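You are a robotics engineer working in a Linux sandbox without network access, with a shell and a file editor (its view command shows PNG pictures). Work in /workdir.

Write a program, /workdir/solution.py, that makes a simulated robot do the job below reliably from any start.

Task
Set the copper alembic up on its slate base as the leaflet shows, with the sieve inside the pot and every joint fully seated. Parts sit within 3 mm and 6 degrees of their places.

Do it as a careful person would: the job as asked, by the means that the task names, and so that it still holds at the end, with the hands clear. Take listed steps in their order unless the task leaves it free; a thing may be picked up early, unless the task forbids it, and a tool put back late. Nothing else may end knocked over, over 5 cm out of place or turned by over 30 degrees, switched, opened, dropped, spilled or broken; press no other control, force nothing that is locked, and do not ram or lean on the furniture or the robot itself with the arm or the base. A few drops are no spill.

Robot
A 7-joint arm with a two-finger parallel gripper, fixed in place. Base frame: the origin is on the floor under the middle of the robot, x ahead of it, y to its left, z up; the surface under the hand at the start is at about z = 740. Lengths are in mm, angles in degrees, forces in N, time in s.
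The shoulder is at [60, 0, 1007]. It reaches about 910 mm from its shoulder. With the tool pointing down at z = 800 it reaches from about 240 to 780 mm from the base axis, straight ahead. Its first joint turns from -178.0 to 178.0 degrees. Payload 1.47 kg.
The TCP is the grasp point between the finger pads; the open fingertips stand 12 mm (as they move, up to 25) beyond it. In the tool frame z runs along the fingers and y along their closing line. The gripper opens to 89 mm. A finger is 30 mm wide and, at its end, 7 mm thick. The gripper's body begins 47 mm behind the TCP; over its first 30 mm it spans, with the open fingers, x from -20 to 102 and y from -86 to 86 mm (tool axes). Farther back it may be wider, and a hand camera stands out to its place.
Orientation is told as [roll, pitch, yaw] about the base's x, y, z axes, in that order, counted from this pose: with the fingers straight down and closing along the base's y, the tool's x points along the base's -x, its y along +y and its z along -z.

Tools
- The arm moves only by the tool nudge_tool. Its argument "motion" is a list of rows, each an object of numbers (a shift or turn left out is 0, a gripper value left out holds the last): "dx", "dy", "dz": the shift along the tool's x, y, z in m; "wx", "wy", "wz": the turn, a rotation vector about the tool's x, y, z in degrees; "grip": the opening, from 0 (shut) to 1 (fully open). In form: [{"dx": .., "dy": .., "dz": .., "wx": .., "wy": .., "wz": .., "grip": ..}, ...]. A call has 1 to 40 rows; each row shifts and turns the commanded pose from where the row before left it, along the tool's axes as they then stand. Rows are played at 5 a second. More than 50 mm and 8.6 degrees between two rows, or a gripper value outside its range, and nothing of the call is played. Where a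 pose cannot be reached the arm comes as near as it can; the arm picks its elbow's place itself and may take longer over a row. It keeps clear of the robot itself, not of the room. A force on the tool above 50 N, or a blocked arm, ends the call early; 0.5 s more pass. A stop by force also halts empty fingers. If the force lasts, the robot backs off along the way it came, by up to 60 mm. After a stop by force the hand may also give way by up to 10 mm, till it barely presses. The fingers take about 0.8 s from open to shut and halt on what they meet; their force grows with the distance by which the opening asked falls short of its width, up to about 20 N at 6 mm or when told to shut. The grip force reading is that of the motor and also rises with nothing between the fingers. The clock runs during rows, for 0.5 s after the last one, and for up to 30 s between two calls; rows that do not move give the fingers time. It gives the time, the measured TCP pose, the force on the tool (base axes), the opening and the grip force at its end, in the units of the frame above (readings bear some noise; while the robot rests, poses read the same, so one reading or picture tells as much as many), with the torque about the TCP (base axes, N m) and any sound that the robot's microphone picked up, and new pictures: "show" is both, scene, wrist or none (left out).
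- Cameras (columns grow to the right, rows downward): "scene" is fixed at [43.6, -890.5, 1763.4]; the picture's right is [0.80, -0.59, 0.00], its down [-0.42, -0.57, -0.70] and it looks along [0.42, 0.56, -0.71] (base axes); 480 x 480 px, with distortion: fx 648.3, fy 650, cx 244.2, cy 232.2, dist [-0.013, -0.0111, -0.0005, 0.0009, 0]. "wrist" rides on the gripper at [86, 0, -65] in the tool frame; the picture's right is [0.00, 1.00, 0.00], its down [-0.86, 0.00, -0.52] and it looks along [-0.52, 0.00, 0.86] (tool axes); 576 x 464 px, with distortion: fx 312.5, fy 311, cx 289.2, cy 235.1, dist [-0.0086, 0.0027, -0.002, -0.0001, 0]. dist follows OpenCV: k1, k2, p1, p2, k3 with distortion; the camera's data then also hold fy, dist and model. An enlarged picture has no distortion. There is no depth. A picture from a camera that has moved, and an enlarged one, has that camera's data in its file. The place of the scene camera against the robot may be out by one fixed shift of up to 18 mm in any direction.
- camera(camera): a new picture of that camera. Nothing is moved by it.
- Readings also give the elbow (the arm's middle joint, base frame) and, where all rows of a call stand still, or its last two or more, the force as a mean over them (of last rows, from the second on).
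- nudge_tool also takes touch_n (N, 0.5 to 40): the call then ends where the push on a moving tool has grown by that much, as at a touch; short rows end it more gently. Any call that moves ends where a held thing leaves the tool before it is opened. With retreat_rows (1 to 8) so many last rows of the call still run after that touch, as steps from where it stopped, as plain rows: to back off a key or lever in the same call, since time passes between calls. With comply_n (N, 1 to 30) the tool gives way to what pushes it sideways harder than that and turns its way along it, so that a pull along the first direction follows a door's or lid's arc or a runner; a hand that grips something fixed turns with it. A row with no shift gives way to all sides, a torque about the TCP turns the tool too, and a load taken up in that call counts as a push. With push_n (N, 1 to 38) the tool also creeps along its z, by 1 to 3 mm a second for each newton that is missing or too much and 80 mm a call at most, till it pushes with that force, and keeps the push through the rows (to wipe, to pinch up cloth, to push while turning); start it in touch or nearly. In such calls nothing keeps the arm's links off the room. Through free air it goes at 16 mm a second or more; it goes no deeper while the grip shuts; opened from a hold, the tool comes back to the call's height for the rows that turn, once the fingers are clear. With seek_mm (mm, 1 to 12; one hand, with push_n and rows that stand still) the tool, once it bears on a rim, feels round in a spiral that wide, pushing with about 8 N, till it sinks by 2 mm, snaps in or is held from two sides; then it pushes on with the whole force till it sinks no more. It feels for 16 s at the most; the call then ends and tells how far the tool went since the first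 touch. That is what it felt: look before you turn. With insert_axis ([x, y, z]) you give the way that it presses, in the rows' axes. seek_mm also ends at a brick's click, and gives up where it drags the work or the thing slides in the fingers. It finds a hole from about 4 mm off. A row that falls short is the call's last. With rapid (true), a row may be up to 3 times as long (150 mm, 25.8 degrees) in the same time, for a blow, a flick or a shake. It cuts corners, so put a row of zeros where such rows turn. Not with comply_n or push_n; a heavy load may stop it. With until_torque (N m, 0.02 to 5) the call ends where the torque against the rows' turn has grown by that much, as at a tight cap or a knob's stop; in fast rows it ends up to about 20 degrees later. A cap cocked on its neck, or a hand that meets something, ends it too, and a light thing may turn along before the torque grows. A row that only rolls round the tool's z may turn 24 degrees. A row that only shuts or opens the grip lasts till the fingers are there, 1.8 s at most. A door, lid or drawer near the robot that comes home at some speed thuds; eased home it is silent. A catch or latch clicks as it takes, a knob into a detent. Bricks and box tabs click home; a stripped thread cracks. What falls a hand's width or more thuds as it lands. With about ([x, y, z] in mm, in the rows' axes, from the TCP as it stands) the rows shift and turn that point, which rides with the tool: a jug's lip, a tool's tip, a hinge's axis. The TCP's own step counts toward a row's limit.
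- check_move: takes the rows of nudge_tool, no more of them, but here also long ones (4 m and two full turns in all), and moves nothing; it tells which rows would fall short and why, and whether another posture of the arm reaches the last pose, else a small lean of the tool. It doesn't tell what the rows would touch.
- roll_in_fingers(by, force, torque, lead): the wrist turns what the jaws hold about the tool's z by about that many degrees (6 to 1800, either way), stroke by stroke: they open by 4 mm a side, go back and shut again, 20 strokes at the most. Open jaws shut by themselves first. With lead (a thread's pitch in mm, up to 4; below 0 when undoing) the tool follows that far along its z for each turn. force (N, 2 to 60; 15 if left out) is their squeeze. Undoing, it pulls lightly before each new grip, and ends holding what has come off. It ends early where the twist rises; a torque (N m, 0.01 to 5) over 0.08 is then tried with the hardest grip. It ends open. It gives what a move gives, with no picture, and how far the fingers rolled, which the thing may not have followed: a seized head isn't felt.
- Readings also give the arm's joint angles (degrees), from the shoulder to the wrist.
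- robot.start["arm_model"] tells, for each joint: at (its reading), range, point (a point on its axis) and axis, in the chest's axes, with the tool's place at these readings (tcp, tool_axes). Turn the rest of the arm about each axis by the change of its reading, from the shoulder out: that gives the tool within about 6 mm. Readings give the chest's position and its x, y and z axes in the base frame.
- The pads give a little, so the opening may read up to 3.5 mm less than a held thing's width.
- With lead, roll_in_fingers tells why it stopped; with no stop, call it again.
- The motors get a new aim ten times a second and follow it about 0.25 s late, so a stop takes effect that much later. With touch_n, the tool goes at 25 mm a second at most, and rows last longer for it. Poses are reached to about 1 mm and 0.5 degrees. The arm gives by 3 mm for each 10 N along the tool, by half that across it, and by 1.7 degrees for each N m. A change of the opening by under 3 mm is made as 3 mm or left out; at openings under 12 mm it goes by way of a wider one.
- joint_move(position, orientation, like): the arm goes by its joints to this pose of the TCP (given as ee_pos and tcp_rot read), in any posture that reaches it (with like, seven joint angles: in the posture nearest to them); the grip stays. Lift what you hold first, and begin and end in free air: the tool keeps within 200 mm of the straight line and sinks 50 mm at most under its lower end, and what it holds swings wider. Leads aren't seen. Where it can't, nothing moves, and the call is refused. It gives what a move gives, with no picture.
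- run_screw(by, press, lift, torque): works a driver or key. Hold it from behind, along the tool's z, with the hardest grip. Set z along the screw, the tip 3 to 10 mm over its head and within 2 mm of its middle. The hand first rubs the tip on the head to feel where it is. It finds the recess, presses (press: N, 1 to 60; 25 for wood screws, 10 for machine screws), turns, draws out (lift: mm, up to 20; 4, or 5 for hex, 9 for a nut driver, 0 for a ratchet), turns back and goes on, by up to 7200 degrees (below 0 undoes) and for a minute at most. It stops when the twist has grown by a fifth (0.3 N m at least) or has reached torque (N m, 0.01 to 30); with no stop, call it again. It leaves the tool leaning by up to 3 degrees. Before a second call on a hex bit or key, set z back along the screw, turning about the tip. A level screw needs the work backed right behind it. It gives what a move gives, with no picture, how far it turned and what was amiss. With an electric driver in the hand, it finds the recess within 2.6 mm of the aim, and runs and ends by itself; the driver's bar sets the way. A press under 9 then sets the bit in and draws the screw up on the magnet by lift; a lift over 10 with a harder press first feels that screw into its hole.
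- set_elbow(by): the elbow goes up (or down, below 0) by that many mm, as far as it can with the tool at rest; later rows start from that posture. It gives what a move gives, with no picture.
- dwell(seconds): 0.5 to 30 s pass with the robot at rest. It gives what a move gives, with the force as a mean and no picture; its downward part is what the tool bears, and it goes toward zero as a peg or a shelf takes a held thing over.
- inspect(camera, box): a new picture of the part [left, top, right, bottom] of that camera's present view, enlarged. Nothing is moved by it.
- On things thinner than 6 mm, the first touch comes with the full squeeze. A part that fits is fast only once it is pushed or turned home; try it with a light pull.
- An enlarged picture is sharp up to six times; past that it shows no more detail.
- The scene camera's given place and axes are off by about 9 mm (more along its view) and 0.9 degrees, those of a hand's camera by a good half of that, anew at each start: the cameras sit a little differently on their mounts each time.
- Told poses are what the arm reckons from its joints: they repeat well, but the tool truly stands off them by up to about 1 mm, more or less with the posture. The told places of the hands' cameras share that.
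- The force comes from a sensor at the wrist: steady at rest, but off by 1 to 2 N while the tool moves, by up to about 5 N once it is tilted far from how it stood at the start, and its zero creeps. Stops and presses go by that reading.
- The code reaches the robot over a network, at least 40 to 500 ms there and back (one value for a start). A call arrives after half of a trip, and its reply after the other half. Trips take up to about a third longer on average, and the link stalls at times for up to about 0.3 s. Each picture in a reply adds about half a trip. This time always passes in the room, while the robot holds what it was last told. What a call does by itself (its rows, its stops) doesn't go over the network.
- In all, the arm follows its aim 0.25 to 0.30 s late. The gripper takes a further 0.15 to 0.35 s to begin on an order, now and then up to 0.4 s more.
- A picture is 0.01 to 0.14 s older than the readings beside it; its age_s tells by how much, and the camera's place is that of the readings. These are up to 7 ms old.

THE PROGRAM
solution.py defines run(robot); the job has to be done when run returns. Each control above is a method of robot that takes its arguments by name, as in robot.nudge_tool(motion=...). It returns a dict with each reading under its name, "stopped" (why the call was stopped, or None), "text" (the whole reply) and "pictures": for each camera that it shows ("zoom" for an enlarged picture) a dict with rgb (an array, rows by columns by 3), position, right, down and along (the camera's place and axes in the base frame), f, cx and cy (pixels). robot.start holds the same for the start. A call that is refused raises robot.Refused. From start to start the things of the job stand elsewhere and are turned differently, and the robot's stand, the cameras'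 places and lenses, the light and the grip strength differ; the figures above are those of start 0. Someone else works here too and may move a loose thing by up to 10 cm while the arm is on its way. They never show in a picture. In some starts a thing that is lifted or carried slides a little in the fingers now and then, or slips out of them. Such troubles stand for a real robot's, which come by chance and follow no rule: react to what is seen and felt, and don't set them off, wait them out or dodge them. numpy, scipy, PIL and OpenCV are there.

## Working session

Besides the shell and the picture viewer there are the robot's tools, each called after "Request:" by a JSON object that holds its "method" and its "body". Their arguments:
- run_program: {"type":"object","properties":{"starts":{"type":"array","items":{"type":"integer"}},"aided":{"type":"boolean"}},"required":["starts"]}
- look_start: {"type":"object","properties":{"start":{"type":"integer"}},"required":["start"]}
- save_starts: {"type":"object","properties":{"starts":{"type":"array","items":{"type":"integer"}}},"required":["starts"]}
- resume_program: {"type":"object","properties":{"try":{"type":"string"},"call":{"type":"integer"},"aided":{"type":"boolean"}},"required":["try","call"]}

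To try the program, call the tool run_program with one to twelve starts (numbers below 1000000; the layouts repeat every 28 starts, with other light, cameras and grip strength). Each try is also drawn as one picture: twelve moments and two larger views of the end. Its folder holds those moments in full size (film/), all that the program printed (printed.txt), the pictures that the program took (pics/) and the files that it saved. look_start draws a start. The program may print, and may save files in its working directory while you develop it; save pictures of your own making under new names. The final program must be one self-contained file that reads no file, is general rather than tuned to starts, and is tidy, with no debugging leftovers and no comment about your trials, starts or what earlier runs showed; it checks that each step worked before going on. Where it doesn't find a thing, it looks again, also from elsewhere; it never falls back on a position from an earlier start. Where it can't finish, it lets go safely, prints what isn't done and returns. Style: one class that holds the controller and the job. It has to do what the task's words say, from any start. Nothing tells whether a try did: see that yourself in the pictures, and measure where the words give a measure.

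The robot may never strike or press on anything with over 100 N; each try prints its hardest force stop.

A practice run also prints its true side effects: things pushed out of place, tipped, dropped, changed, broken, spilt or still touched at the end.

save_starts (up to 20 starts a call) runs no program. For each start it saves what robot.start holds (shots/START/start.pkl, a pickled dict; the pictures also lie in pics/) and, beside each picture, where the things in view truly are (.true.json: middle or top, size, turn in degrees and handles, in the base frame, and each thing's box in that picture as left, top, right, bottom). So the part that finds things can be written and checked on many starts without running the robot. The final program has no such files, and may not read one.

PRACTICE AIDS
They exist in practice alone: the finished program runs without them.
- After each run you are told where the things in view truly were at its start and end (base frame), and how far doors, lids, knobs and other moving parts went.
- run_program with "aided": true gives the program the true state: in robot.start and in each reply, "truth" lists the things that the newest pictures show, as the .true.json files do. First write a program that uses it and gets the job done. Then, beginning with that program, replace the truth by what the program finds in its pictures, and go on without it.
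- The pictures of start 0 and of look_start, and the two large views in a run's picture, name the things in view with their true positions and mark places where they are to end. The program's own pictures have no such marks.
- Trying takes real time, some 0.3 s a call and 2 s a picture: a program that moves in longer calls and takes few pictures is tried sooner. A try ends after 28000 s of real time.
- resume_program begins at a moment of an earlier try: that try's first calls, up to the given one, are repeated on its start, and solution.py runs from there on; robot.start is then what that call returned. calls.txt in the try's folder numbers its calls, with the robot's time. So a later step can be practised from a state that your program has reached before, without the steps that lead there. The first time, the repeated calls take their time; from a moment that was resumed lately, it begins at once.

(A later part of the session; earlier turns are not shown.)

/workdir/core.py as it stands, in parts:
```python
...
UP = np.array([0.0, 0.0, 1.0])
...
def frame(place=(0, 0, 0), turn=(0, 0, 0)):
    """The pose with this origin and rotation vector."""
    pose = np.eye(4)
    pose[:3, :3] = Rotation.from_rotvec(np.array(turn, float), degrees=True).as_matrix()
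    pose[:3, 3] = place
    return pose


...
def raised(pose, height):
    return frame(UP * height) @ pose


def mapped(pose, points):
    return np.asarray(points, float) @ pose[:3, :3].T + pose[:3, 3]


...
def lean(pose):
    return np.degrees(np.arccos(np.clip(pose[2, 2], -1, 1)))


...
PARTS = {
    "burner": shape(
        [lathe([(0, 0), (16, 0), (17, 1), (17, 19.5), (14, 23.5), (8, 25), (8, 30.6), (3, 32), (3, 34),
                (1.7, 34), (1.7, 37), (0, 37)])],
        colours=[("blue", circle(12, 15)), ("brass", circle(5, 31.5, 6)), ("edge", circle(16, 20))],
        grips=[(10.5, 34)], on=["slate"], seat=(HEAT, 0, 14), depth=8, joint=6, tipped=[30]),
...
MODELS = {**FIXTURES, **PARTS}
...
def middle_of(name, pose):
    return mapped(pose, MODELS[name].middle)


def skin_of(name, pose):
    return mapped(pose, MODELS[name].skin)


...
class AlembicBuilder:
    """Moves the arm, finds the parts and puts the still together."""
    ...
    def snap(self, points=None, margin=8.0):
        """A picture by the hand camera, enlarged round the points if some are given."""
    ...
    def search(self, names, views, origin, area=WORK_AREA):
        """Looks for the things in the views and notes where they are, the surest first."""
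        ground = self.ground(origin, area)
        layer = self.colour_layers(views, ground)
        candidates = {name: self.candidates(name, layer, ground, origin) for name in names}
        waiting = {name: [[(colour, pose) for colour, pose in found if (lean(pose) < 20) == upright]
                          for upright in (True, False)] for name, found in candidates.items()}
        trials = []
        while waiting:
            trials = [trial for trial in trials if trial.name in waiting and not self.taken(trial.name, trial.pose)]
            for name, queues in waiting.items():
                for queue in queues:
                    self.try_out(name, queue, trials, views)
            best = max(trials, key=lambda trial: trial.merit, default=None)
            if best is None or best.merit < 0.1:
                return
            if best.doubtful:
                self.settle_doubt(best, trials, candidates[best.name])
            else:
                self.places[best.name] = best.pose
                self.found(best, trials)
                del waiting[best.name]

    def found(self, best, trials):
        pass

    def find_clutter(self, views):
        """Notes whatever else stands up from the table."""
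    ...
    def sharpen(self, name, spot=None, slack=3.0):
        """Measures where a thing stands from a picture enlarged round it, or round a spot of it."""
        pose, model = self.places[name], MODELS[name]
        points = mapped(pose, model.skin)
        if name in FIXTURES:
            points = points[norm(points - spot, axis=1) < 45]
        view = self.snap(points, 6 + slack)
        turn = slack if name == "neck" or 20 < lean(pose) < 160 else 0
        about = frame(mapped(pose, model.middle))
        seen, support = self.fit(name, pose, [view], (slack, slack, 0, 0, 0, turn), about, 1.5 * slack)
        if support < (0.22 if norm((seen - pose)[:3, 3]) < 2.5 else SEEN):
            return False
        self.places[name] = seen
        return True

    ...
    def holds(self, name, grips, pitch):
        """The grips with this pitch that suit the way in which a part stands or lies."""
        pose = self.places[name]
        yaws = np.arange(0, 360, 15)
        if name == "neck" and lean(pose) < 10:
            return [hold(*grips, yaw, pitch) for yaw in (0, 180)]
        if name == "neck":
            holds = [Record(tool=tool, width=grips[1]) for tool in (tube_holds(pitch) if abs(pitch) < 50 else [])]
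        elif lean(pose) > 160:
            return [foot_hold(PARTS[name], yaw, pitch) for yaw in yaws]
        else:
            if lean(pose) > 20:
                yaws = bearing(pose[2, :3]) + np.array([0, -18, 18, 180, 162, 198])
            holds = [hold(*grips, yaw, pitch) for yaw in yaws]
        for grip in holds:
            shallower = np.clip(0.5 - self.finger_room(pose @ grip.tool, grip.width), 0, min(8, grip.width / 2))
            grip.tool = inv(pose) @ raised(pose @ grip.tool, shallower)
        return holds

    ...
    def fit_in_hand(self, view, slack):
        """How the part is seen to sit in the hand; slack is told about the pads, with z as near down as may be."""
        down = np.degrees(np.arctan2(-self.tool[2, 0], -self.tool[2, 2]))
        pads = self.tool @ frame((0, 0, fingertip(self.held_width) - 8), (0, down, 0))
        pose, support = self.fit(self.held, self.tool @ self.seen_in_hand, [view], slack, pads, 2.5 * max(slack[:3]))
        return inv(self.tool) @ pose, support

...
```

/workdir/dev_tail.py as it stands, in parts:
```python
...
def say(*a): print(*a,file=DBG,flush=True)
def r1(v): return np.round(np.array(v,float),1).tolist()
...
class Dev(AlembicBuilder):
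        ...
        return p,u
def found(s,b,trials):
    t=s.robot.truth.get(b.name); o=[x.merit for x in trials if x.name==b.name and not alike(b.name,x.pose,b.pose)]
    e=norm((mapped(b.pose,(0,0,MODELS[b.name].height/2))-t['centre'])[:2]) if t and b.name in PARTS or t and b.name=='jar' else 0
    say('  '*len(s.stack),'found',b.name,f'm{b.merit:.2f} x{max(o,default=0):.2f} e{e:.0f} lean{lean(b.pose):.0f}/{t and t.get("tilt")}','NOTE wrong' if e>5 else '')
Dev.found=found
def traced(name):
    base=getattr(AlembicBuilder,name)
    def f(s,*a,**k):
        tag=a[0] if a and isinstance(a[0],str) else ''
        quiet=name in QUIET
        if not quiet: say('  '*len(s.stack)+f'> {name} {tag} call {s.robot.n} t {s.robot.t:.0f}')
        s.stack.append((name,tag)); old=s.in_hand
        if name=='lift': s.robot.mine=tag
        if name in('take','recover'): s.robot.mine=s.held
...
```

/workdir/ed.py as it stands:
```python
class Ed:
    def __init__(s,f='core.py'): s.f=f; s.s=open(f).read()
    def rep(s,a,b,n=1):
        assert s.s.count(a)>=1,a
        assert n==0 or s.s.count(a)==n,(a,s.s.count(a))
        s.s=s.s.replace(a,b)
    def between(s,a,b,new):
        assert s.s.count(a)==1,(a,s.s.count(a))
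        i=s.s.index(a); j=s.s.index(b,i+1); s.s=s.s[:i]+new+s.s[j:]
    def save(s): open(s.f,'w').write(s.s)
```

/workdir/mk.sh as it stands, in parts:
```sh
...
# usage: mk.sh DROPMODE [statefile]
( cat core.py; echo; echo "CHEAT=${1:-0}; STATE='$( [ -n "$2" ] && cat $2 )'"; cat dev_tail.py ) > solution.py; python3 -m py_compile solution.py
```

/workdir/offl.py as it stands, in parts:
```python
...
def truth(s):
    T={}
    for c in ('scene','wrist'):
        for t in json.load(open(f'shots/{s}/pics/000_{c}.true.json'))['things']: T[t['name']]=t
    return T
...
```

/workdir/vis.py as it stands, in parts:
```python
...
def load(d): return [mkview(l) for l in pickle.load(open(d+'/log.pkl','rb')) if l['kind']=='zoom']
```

```bash
cd /workdir && cat t39.py; echo ------; cat t41.py; echo -----; cat rl.py; echo ----; cat dg.py; echo ----; cat dr.py; echo ---; cat t34.py; echo ---; cat t31.py; ls runs | tail -30
```

```text
"""replays lift + follow_slide; stores every hypothesis' support on the present and the reference view"""
import sys,time,os
from rl import *
H={'d1.5':(0,0,1.5,0,0,0),'d4':(0,0,4,0,0,0),'d9':(0,0,9,0,0,0),'a2':(2,0,2,0,3,0),'a8':(8,0,8,0,12,0),'r':(0.7,0,3,0,5,0),'r9':(1,0,8,0,10,0)}
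out=[]
for d in sys.argv[2:]:
    if not os.path.exists(d+'/log.pkl'): continue
    r=Run(d); b=r.b
    if len(r.files)!=len(r.L): continue
    ref=None
    for i,l in enumerate(r.L):
        top=l['stack'][-1][0] if l['stack'] else ''
        if top=='lift':
            n=l['held']; t=l['truth'].get(n); ref=None
            if not t: continue
            v=r.view(i); b.held_width=l['opening']+0.7; b.seen_in_hand=l['in_hand']
            b.seen_in_hand=b.fit_in_hand(v,(1,0.5,1,0.4,1,0.4))[0]
            ref=(v,l['tool'],b.seen_in_hand,mapped(inv(l['tool']),t['centre']),n,dict(l['places']))
        elif top=='follow_slide' and ref and l['held']==ref[4] and l['truth'].get(ref[4]):
            n=ref[4]; v=r.view(i); c=(0,0,PARTS[n].height/2); b.seen_in_hand=ref[2]
            true=mapped(inv(l['tool']),l['truth'][n]['centre'])-ref[3]
            hyp={'none':(ref[2],b.support(n,b.tool@ref[2],[v]))}
            for k,s in H.items(): hyp[k]=b.fit_in_hand(v,s)
            b.places=ref[5]
            res={k:(mapped(p,c)-mapped(ref[2],c),turn_of(p@inv(ref[2]))[1],u,b.support(n,ref[1]@p,[ref[0]])) for k,(p,u) in hyp.items()}
            out.append(dict(run=d[5:],view=i,name=n,true=true,res=res,tilt=l['truth'][n]['tilt'],lean=lean(l['tool'])))
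    print(d,len(out),flush=True)
pickle.dump(out,open(sys.argv[1],'wb'))
------
import pickle,numpy as np,collections
from numpy.linalg import norm
D=sum((pickle.load(open(f'tmp/sl{k}.pkl','rb')) for k in (1,2,3)),[])
r=lambda v:np.round(v,1).tolist()
def cur(x):
    R=x['res']; k0='none'
    for k,g in (('d1.5',.05),('d4',.05),('d9',.05),('a2',.12),('a8',.12)):
        if R[k][2]>R[k0][2]+g: k0=k
    return k0
def dd(order,pen=0.0):
    def f(x):
        R=x['res']; k0='none'
        def s(k): return R[k][2]-max(0,R[k][3]-R['none'][3])-pen*abs(R[k][0][0] if x['lean']>135 else R[k][0][2])*(x['name']!='neck')
        for k,g in order:
            if s(k)>s(k0)+g: k0=k
        return k0
    return f
base=(('d1.5',.05),('d4',.05),('d9',.05))
S={'cur':cur,'dd':dd(base+(('a2',.12),('a8',.12))),'pen':dd(base+(('a2',.12),('a8',.12)),0.03),'r':dd(base+(('r',.1),('a2',.12),('r9',.12),('a8',.12)),0.03)}
for name,f in S.items():
    E=[]; bad=[]
    for x in D:
        k=f(x); e=norm(x['res'][k][0]-x['true']); E.append(e)
        if e>2.4: bad.append(f"   {x['run'][1:3]} {x['run'][-2:]} {x['view']} {x['name'][:4]} true {r(x['true'])} l{180-x['lean']:.0f} {k} {r(x['res'][k][0])} {x['res'][k][1]:.0f}deg u {x['res'][k][2]:.2f}/{x['res'][k][3]:.2f} none {x['res']['none'][2]:.2f}/{x['res']['none'][3]:.2f}")
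    print(name,np.round(np.mean(E),3),len(bad),collections.Counter(f(x) for x in D))
    if name in('cur','pen'): print('\n'.join(bad))
-----
import glob,pickle,cv2,numpy as np
import core
from core import *
from offl import Fake,NAMES,pose_of,NECK_IN_REST
from mont import mont
class Run:
    def __init__(s,d):
        s.d=d; D=pickle.load(open(d+'/log.pkl','rb')); s.L=D['log']; s.b=AlembicBuilder(Fake(D['start'])); s.b.skew=D['skew']; s.end=D['places']
        s.files=sorted(glob.glob(d+'/pics/*_zoom.png'),key=lambda f:int(f.split('/')[-1].split('_')[0])); s.b.table=s.end['slate'][2,3]
        if len(s.files)==len(s.L)+1: s.files=s.files[1:]
        if len(s.files)!=len(s.L): print('count mismatch',d,len(s.files),len(s.L))
    def view(s,i):
        l=s.L[i]; b=s.b; rgb=cv2.imread(s.files[i])[...,::-1].copy(); T=l['told']
        pic=dict(rgb=rgb,position=T[:3,3],right=T[:3,0],down=T[:3,1],along=T[:3,2],f=l['focal'],cx=l['centre'][0],cy=l['centre'][1])
        class R:
            def inspect(q,**k): return {'pictures':{'zoom':pic}}
        b.robot=R(); b.tool=l['tool']; b.opening=l['opening']; b.held=l['held']; b.in_hand=l['in_hand']; b.places=dict(l['places'])
        v=b.snap(); v.rgb=rgb; v.index=i; v.l=l; v.run=s; return v
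    def survey(s): return [s.view(i) for i,l in enumerate(s.L[:24]) if l['stack'] and l['stack'][0][0]=='survey']
    def use(s,v): s.b.places=dict(v.l['places']); return s.b
def sightings(r,name,extra=True):
    """(view index, pose, kind)"""
    out=[]
    for i,l in enumerate(r.L):
        top=l['stack'][-1] if l['stack'] else ('','')
        t=l['truth'].get(name)
        if top==('sharpen',name): p=l['places'][name]; kind='look'
        elif top[0]=='still_held' and l['held']==name: p=l['tool']@l['in_hand']; kind='hand'
        elif top[0]=='extra' and extra and t and name in l['places']: p=l['places'][name]; kind='extra'
        else: continue
        if t and name in PARTS:
            d=np.array(t['centre'])-mapped(p,(0,0,PARTS[name].height/2))
            if norm(d)>12 and kind!='extra': continue
            if abs(d[2])>2.5 and kind!='hand': p=frame(d)@p
        out.append((i,p,kind))
    return out
def crop(b,v,name,p,size=420,dots=True,pts=None):
    cam=v.told@b.skew; w=pixels(v,mapped(inv(cam),mapped(p,MODELS[name].skin if pts is None else pts)))
    H,W=v.rgb.shape[:2]; lo=np.clip(w.min(0)-8,0,[W,H]); hi=np.clip(w.max(0)+8,0,[W,H]); k=size/max((hi-lo).max(),40); o=(lo+hi)/2-size/2/k
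    im=cv2.warpAffine(v.rgb[...,::-1],np.array([[k,0,-o[0]*k],[0,k,-o[1]*k]]),(size,size),flags=cv2.INTER_CUBIC)
    if im.mean()<110 or name=='stove': im=(255*(im/255.)**0.7).astype(np.uint8)
    if dots:
        _,e,_,_=b.edges_in(name,p,v)
        for x in e: cv2.circle(im,tuple(np.round((x-o)*k*8).astype(int)),7,(0,255,0),-1,cv2.LINE_AA,3)
    cv2.putText(im,f'{v.run.d[-7:]} {v.index}',(2,12),0,0.4,(255,0,0)); return im
def refit(r,name,i,p,kind):
    v=r.view(i); b=r.use(v); t=1.5*(name=='neck' or lean(p)>20)
    p2,u=b.fit(name,p,[v],(1.5,1.5,0.7,0.3,0.3,t),about=frame(mapped(p,MODELS[name].middle)),reach=3)
    return v,p2,u
if __name__=='__main__':
    import sys
    name=sys.argv[1]; ims=[]
    for a in sys.argv[2:]:
        d,idx=a.split(':'); r=Run('runs/'+d); S=sightings(r,name)
        if not idx: print(d,[(i,k) for i,p,k in S]); continue
        for i,p,k in S:
            if str(i) in idx.split(','):
                v,p2,u=refit(r,name,i,p,k); ims.append(crop(r.b,v,name,p2))
    if ims: mont(ims,'tmp/m.png',3)
----
"""short story of a run for the given parts"""
import sys,re
parts=sys.argv[1].split(',')
for f in sys.argv[2:]:
    print('==',f); cur=''; last=''
    for l in open('runs/'+f+'/dbg.txt'):
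        t=l.strip()
        if t.startswith('> install') or l.startswith('> set_aside'): cur=t.split()[2]
        if cur not in parts: continue
        if re.match(r'(< plan|DROP|found|STOP|SOUND|NOTE|gap|> set_aside|> set_down|> make_room|> survey|File|\w+Error)',t) or 'False' in t and not re.match(r'touch|< (take|put|sight)',t) or t.startswith('slid') and 'v' in parts or t.startswith('fit') and 'v' in parts:
            t=re.sub(r' w[\d.]+$| q\[.*?\]|; the commanded.*','',t)[:130]
            if t!=last: print(' ',t)
            last=t
----
"""drops and what came of them"""
import sys,re
for f in sys.argv[1:]:
    L=open(f+'/dbg.txt').read().split('\n'); print('==',f[-7:],open(f+'/printed.txt').read().strip()[-60:])
    for i,l in enumerate(L):
        if l.startswith('DROP') or 'left the tool' in l:
            n=l.split()[1] if l.startswith('DROP') else [x.split()[2] for x in L[:i] if '> take' in x][-1]
            F=[re.sub(r' x[\d.]+','',x.strip()).replace('found '+n+' ','') for x in L[i:] if 'found '+n in x]
            k=sum(1 for x in L[i:] if x.startswith('> install '+n))
            print('  ',l.strip()[:36] if l.startswith('DROP') else 'REAL '+n+' '+l.split()[1],'installs',k,F[:4])
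---
import sys
from rl import *
r=Run('runs/'+sys.argv[1]); b=r.b; n=sys.argv[2]
ims=[]
for i in map(int,sys.argv[3:]):
    v=r.view(i); l=v.l
    p=l['tool']@l['in_hand'] if l['held']==n else l['places'][n]
    im=v.rgb[...,::-1].copy(); _,e,_,_=b.edges_in(n,p,v)
    for x in e: cv2.circle(im,tuple(np.round(x*8).astype(int)),7,(0,255,0),-1,cv2.LINE_AA,3)
    ims.append(im)
mont(ims,'tmp/m.png',3)
---
"""offline planning for fallen parts, with the towers as they'd be"""
import sys,time
from rl import *
rng=np.random.default_rng(0)
ORDER=list(itertools.chain(*STEPS))
def show(p): return 'None' if not p else f'lean{180-lean(p.poses[1]):.0f} set{180-lean(p.tag.tool):.0f} at{np.round(p.tag.tool[:3,3]).tolist()} r{p.room:.0f} c{p.cost:.0f}'
for d in sys.argv[2:]:
    r=Run('runs/'+d); b=r.b; b.held=None
    first=[l for l in r.L if l['stack'] and l['stack'][0][0] in('install','take')][0]['places']
    for n in sys.argv[1].split(','):
        sl=first['slate']; rest=first['rest']
        if n=='neck':
            base=rest@IN_REST['neck']
            cases={'astride28':rest@frame((-78.7,53.5,51))@tilt(-27,10)@frame((0,0,-42.5)),'astride48':rest@frame((-69,54.5,56))@tilt(-25,42)@frame((0,0,-42.5))}
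            for k in range(4):
                p=frame(turn=(90*[1,-1][k//2],0,0))@frame(-PARTS[n].middle); cases[f'flat{k}']=sl@frame((rng.uniform(150,260),rng.uniform(-120,-90) if k%2 else rng.uniform(150,170),7.5))@spin(rng.uniform(0,360))@p
            cases['onrest']=rest@frame((20,25,37.5))@spin(rng.uniform(-20,20))@p
        else:
            cases={f'{lean(a):.0f}':frame(first[n][:3,3]*(1,1,0)+UP*b.table)@spin(rng.uniform(0,360))@a for a in attitudes(n)[1:]}
        for k,p in cases.items():
            b.places=dict(first); b.done=[]
            for m in ORDER[:ORDER.index(n)]: b.places[m]=b.home(m).poses[0]; b.done.append(m)
            b.places[n]=p; t=time.time(); out=show(b.plan(n,b.home(n)))
            if out=='None' or n=='neck':
                for target in b.berths(n):
                    q=b.plan(n,target)
                    if q: out+=f' | berth {lean(target.poses[0]):.0f} '+show(q); break
            print(d[4:],n,k,out,f'{time.time()-t:.0f}s',flush=True)
018_start19
019_start19
020_start21
021_start21
022_start25
023_start22
024_start42
024_start44
024_start46
024_start47
024_start48
024_start51
024_start54
024_start55
024_start56
024_start58
024_start59
024_start62
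025_start57
025_start60
025_start61
025_start63
025_start64
025_start66
025_start69
025_start71
025_start74
025_start76
025_start82
025_start83
```

```bash
cd /workdir && cat > t42.py <<'E'
import pickle,numpy as np,collections
from numpy.linalg import norm
D=sum((pickle.load(open(f'tmp/sl{k}.pkl','rb')) for k in (1,2,3)),[])
r=lambda v:np.round(v,1).tolist()
def dd(order,pen,d):
    def f(x):
        R=x['res']; k0='none'
        def s(k): return R[k][2]-d*max(0,R[k][3]-R['none'][3])-pen*abs(R[k][0][0] if x['lean']>135 else R[k][0][2])*(x['name']!='neck')
        for k,g in order:
            if s(k)>s(k0)+g: k0=k
        return k0
    return f
base=(('d1.5',.05),('d4',.05),('d9',.05),('a2',.12),('a8',.12))
for pen,d in ((0,0),(0.03,0),(0.05,0),(0.08,0),(0.03,1),(0.05,1)):
    f=dd(base,pen,d); E=[]; bad=[]
    for x in D:
        if x['name']=='coil': continue
        k=f(x); e=norm(x['res'][k][0]-x['true']); E.append(e)
        if e>2.4: bad.append(f"   {x['run'][1:3]} {x['run'][-2:]} {x['view']} {x['name'][:4]} true {r(x['true'])} l{180-x['lean']:.0f} {k} {r(x['res'][k][0])} {x['res'][k][1]:.0f}deg u {x['res'][k][2]:.2f}/{x['res'][k][3]:.2f} none {x['res']['none'][2]:.2f}/{x['res']['none'][3]:.2f}")
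    print(pen,d,len(E),np.round(np.mean(E),3),len(bad))
    if (pen,d) in((0.05,0),): print('\n'.join(bad))
E
python3 t42.py
```

```text
0 0 743 0.791 16
0.03 0 743 0.757 12
0.05 0 743 0.744 8
   24 42 129 neck true [0.0, 0.3, 12.4] l0 d9 [0.0, 0.0, 7.3] -0deg u 0.27/0.28 none 0.18/0.61
   24 51 135 neck true [3.1, -0.3, 13.1] l12 a8 [2.3, -0.0, 10.7] -4deg u 0.68/0.09 none 0.10/0.61
   24 51 138 neck true [6.3, -0.0, 14.0] l5 a8 [5.2, 0.0, 9.8] -0deg u 0.61/0.07 none 0.09/0.61
   24 55 121 neck true [-2.6, 0.4, 1.7] l0 none [0.0, 0.0, 0.0] -0deg u 0.26/0.53 none 0.26/0.53
   25 57 284 ther true [-1.2, 0.4, 1.9] l75 d1.5 [1.0, 0.0, 0.3] 0deg u 0.47/0.15 none 0.21/0.46
   25 64 166 neck true [1.9, 2.8, 1.4] l70 d1.5 [-1.0, 0.0, 0.9] -0deg u 0.64/0.51 none 0.51/0.52
   25 71 85 rece true [-6.8, -0.1, -3.9] l63 none [0.0, 0.0, 0.0] 0deg u 0.08/0.51 none 0.08/0.51
   25 74 86 stan true [2.4, 0.2, 0.4] l36 a2 [-0.9, 0.0, -0.6] -0deg u 0.69/0.27 none 0.12/0.72
0.08 0 743 0.742 8
0.03 1 743 0.747 9
0.05 1 743 0.743 8
```

```bash
cd /workdir && cp core.py tmp/core_v6.py && cat > e1.py <<'E'
from ed import Ed
e=Ed()
e.rep('''        """Takes into account how far the part has slid in the fingers, if it clearly has."""
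        seen = self.seen_in_hand
        view = self.snap(skin_of(self.held, self.tool @ seen), 12)
        best = self.support(self.held, self.tool @ seen, [view])
''','''        """Takes into account how far the part has slid in the fingers, if it clearly has; mostly it slides down."""
        name, seen = self.held, self.seen_in_hand
        view = self.snap(skin_of(name, self.tool @ seen), 12)
        best = self.support(name, self.tool @ seen, [view])
''')
e.rep('''        slides += [((4, 0.5, 4, 8, 8, 8), 0.12)] * (self.held == "neck")
        for slack, gain in slides:
            pose, support = self.fit_in_hand(view, slack)
            if support > best + gain:
                seen, best = pose, support
''','''        slides += [((4, 0.5, 4, 8, 8, 8), 0.12)] * (name == "neck")
        for slack, gain in slides:
            pose, support = self.fit_in_hand(view, slack)
            shift = middle_of(name, self.tool @ pose) - middle_of(name, self.tool @ self.seen_in_hand)
            merit = support - 0.05 * norm(shift[:2]) * (name != "neck")
            if merit > best + gain:
                seen, best = pose, merit
''')
e.save()
E
PYTHONPATH=. python3 e1.py; python3 dr.py runs/025_*; python3 dg.py sieve,coil 025_start60 | head -80
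```

```text
== start57 The alembic is set up.
   DROP pot side 19 z 875 view 71 installs 1 ['m0.43 e1 lean0/0']
   DROP dome side 6 z 894 view 132 installs 1 ['m0.54 e1 lean0/0']
   DROP neck side 41 z 922 view 156 installs 2 ['m0.53 e1 lean27/27', 'm0.53 e1 lean27/27']
   REAL neck 670 installs 1 ['m0.53 e1 lean27/27']
   DROP thermometer side 47 z 863 view  installs 6 ['m0.30 e1 lean180/180', 'm0.30 e1 lean180/180', 'm0.29 e1 lean180/180', 'm0.36 e1 lean179/180']
== start60 Not set up: sieve, coil, column, dome, neck, thermometer
   DROP burner side 19 z 904 view 38 installs 1 ['m0.44 e1 lean0/0']
   DROP stand side 34 z 890 view 69 installs 1 ['m0.54 e1 lean0/0']
   DROP sieve side 26 z 884 view 111 installs 7 []
   DROP coil side 31 z 897 view 142 installs 7 ['m0.39 e1 lean90/90', 'm0.39 e1 lean90/90', 'm0.41 e1 lean90/90', 'm0.41 e1 lean90/90']
== start61 e, pot, bucket, sieve, coil, column, dome, neck, thermometer
   DROP stand side 21 z 878 view 54 installs 1 ['m0.42 e2 lean76/77']
   DROP stove side 57 z 896 view 69 installs 7 []
== start63 set up: bucket, sieve, coil, column, dome, neck, thermometer
   DROP receiver side 36 z 833 view 29 installs 1 ['m0.42 e1 lean0/0']
   DROP burner side 22 z 830 view 49 installs 1 ['m0.41 e0 lean0/0']
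   DROP stove side 51 z 878 view 91 installs 2 ['m0.37 e0 lean90/90']
   DROP bucket side 43 z 885 view 132 installs 7 ['m0.50 e1 lean91/90', 'm0.54 e1 lean91/90', 'm0.52 e1 lean91/90', 'm0.53 e1 lean91/90']
== start64 Not set up: neck, thermometer
   DROP receiver side 5 z 889 view 40 installs 1 ['m0.50 e1 lean0/0']
   DROP dome side 34 z 896 view 126 installs 1 ['m0.50 e0 lean0/0']
   DROP neck side 38 z 904 view 150 installs 7 ['m0.54 e0 lean84/83', 'm0.48 e1 lean97/97', 'm0.45 e1 lean97/97', 'm0.49 e1 lean97/97']
== start66 d, pot, bucket, sieve, coil, column, dome, neck, thermometer
   DROP burner side 34 z 887 view 29 installs 1 ['m0.41 e1 lean0/0']
   DROP receiver side 6 z 854 view 40 installs 7 ['m0.50 e1 lean0/0', 'm0.39 e1 lean94/93', 'm0.41 e1 lean0/0']
   REAL receiver 186 installs 6 ['m0.39 e1 lean94/93', 'm0.41 e1 lean0/0']
== start69 Not set up: neck, thermometer
   DROP burner side 7 z 900 view 29 installs 1 ['m0.44 e1 lean0/0']
   DROP bucket side 35 z 916 view 85 installs 2 ['m0.57 e1 lean1/0', 'm0.53 e1 lean0/0']
   DROP sieve side 30 z 905 view 122 installs 1 ['m0.39 e1 lean0/0']
   DROP column side 47 z 851 view 154 installs 1 ['m0.49 e1 lean91/90']
   DROP neck side 29 z 965 view 186 installs 7 ['m0.54 e2 lean97/97', 'm0.53 e2 lean97/97', 'm0.54 e2 lean97/97', 'm0.46 e2 lean97/97']
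== start71 Not set up: coil, column, dome, neck, thermometer
   DROP burner side 53 z 875 view 29 installs 1 ['m0.42 e1 lean0/0']
   DROP receiver side 39 z 837 view 49 installs 4 ['m0.49 e1 lean93/93', 'm0.50 e1 lean0/0']
   DROP stand side 55 z 936 view 128 installs 1 ['m0.54 e1 lean0/0']
   DROP bucket side 57 z 914 view 152 installs 1 ['m0.46 e1 lean0/0']
   DROP coil side 39 z 914 view 194 installs 7 ['m0.41 e1 lean90/90', 'm0.48 e1 lean90/90', 'm0.40 e1 lean91/91']
   REAL coil 936 installs 5 ['m0.40 e1 lean91/91']
   REAL coil 1026 installs 3 []
== start74 Not set up: column, dome, neck, thermometer
   REAL burner 137 installs 1 ['m0.42 e2 lean0/0']
   DROP burner side 18 z 814 view 38 installs 1 ['m0.42 e2 lean0/0']
   REAL burner 192 installs 0 []
   DROP stove side 33 z 854 view 60 installs 1 ['m0.51 e2 lean0/0']
   DROP column side 52 z 880 view 135 installs 7 []
== start76 Not set up: thermometer
   DROP thermometer side 58 z 853 view  installs 8 ['m0.35 e0 lean180/180', 'm0.22 e1 lean180/180', 'm0.22 e1 lean180/180', 'm0.23 e1 lean180/180']
   DROP stand side 59 z 888 view 68 installs 2 ['m0.43 e1 lean90/90', 'm0.35 e1 lean89/90']
   DROP bucket side 57 z 914 view 132 installs 1 ['m0.38 e1 lean90/90']
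   DROP column side 29 z 844 view 175 installs 1 ['m0.46 e0 lean90/90']
   DROP dome side 58 z 877 view 198 installs 1 ['m0.58 e0 lean0/0']
== start82 The alembic is set up.
   DROP stand side 27 z 931 view 64 installs 1 ['m0.48 e0 lean0/0']
   DROP sieve side 16 z 860 view 115 installs 1 ['m0.29 e1 lean0/0']
   DROP coil side 57 z 868 view 139 installs 1 ['m0.38 e0 lean91/90']
== start83 Not set up: column, dome, neck, thermometer
   DROP column side 29 z 890 view 116 installs 6 ['m0.30 e3 lean157/139', 'm0.30 e3 lean157/139', 'm0.28 e1 lean20/139', 'm0.28 e19 lean59/139 NOTE wrong']
== 025_start60
  < plan sieve w14 lean0 set0 r32 c0
  DROP sieve side 26 z 884 view 111
  > survey  call 464 t 873
  < plan coil w18 lean1 set90 r25 c9
  DROP coil side 31 z 897 view 142
  found coil m0.39 x0.27 e1 lean90/90
  > survey  call 608 t 1195
  > survey  call 693 t 1377
  > survey  call 766 t 1522
  NOTE review gone ['coil'] view 227
  > survey  call 832 t 1641
  found coil m0.39 x0.26 e1 lean90/90
  > survey  call 916 t 1858
  > survey  call 997 t 2046
  > survey  call 1076 t 2221
  > survey  call 1176 t 2464
  < plan coil None
  > set_aside coil call 1242 t 2626
  < plan coil None
  < set_aside coil False
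  > make_room coil call 1242 t 2626
  < make_room coil False
  found coil m0.41 x0.27 e1 lean90/90
  > survey  call 1297 t 2770
  < plan coil None
  > set_aside coil call 1354 t 2892
  < plan coil None
  < set_aside coil False
  > make_room coil call 1354 t 2892
  < make_room coil False
  found coil m0.41 x0.28 e1 lean90/90
  > survey  call 1415 t 3057
  < plan coil None
  > set_aside coil call 1473 t 3175
  < plan coil None
  < set_aside coil False
  > make_room coil call 1473 t 3175
  < make_room coil False
  found coil m0.41 x0.27 e1 lean90/90
  > survey  call 1527 t 3318
  < plan coil None
  > set_aside coil call 1592 t 3475
  < plan coil None
  < set_aside coil False
  > make_room coil call 1592 t 3475
  < make_room coil False
  found coil m0.38 x0.25 e1 lean90/90
  > survey  call 1667 t 3687
  < plan coil None
  > set_aside coil call 1723 t 3807
  < plan coil None
  < set_aside coil False
  > make_room coil call 1723 t 3807
  < make_room coil False
  found coil m0.40 x0.27 e1 lean90/90
  > survey  call 1772 t 3930
  < plan coil None
  > set_aside coil call 1849 t 4136
  < plan coil None
  < set_aside coil False
  > make_room coil call 1849 t 4136
  < make_room coil False
  found coil m0.41 x0.28 e1 lean90/90
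  > survey  call 1903 t 4283
  < plan coil None
  > set_aside coil call 1969 t 4448
  < plan coil None
  < set_aside coil False
  > make_room coil call 1969 t 4448
  < make_room coil False
  found coil m0.43 x0.26 e1 lean90/90
  > survey  call 2035 t 4631
```

```bash
cd /workdir && awk 'length>120{print FILENAME":"FNR": "$0}' core.py; grep -n "mapped(pose, \(MODELS\|PARTS\)\[name\]\.\(skin\|middle\))\|mapped(.*\.skin)\|mapped(.*\.middle)" core.py; python3 -m pyflakes core.py 2>&1 | head
```

```text
core.py:592:                 gaps.append(min(norm(cloud - a - share[:, None] * (b - a), axis=1).min(), min(a[2], b[2]) - self.table) - radius)
core.py:694:                     lifted = [frame(inward * pull + UP * (level - tool[2, 3])) @ tool for pull in (0, 30, 60, 100, 150, -50)]
core.py:861:                 share = strength ** 2 * np.exp(-0.5 * ((offsets - (rows @ change)[:, None]) / (0.25 if level else 0.5)) ** 2)
339:    return mapped(pose, MODELS[name].middle)
343:    return mapped(pose, MODELS[name].skin)
585:                load = mapped(tool @ self.in_hand, PARTS[self.held].skin)
987:            middle, known = mapped(inv(place) @ pose, model.middle), MODELS[other]
999:        points = mapped(pose, MODELS[name].skin)
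1079:        known = np.vstack([mapped(pose, MODELS[name].skin) for name, pose in self.places.items()])
1112:                views.append(self.snap(mapped(slate, MODELS["slate"].skin), 25))
1166:        points = mapped(pose, model.skin)
1171:        about = frame(mapped(pose, model.middle))
1360:        middle = mapped(pose, PARTS[name].middle)
1361:        view = self.snap(mapped(pose, PARTS[name].skin))
1363:        return support > 0.25 and norm(mapped(seen, PARTS[name].middle) - middle) < 4
python3.13: No module named pyflakes
```

```bash
cd /workdir && cat > e2.py <<'E'
from ed import Ed
e=Ed()
e.rep('''                gaps.append(min(norm(cloud - a - share[:, None] * (b - a), axis=1).min(), min(a[2], b[2]) - self.table) - radius)
''','''                apart = norm(cloud - a - share[:, None] * (b - a), axis=1).min()
                gaps.append(min(apart, a[2] - self.table, b[2] - self.table) - radius)
''')
e.rep('''                    lifted = [frame(inward * pull + UP * (level - tool[2, 3])) @ tool for pull in (0, 30, 60, 100, 150, -50)]
''','''                    lifted = [raised(frame(inward * pull) @ tool, level - tool[2, 3])
                              for pull in (0, 30, 60, 100, 150, -50)]
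''')
e.rep('''                share = strength ** 2 * np.exp(-0.5 * ((offsets - (rows @ change)[:, None]) / (0.25 if level else 0.5)) ** 2)
''','''                off = (offsets - (rows @ change)[:, None]) / (0.25 if level else 0.5)
                share = strength ** 2 * np.exp(-0.5 * off ** 2)
''')
e.rep("load = mapped(tool @ self.in_hand, PARTS[self.held].skin)","load = skin_of(self.held, tool @ self.in_hand)")
e.rep("middle, known = mapped(inv(place) @ pose, model.middle), MODELS[other]","middle, known = middle_of(name, inv(place) @ pose), MODELS[other]")
e.rep("        points = mapped(pose, MODELS[name].skin)\n        return [view","        points = skin_of(name, pose)\n        return [view")
e.rep("np.vstack([mapped(pose, MODELS[name].skin) for name","np.vstack([skin_of(name, pose) for name")
e.rep('self.snap(mapped(slate, MODELS["slate"].skin), 25)','self.snap(skin_of("slate", slate), 25)')
e.rep('''        pose, model = self.places[name], MODELS[name]
        points = mapped(pose, model.skin)
''','''        pose = self.places[name]
        points = skin_of(name, pose)
''')
e.rep("about = frame(mapped(pose, model.middle))\n        seen","about = frame(middle_of(name, pose))\n        seen")
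e.rep('''        middle = mapped(pose, PARTS[name].middle)
        view = self.snap(mapped(pose, PARTS[name].skin))
''','''        middle, view = middle_of(name, pose), self.snap(skin_of(name, pose))
''')
e.rep("norm(mapped(seen, PARTS[name].middle) - middle) < 4","norm(middle_of(name, seen) - middle) < 4")
e.rep('''                self.found(best, trials)
''','')
e.rep('''    def found(self, best, trials):
        pass

''','')
e.save()
s=open('dev_tail.py').read()
a=s.index('def found(s,b,trials)'); b=s.index('def traced')
s=s[:a]+'''def search(s,names,*a,**k):
    before=set(s.places); AlembicBuilder.search(s,names,*a,**k)
    for n in s.places:
        if n in before: continue
        t=s.robot.truth.get(n); p=s.places[n]
        e=norm((mapped(p,(0,0,MODELS[n].height/2))-t['centre'])[:2]) if t and (n in PARTS or n=='jar') else 0
        say('  '*len(s.stack),'found',n,f'e{e:.0f} lean{lean(p):.0f}/{t and t.get("tilt")} at {r1(middle_of(n,p))}','NOTE wrong' if e>5 else '')
Dev.search=search
'''+s[b:]
open('dev_tail.py','w').write(s)
E
PYTHONPATH=. python3 e2.py; awk 'length>120{print FILENAME":"FNR": "$0}' core.py; cp core.py solution.py; python3 -m py_compile solution.py; cp core.py tmp/core_v7.py
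```

```text
(no output)
```

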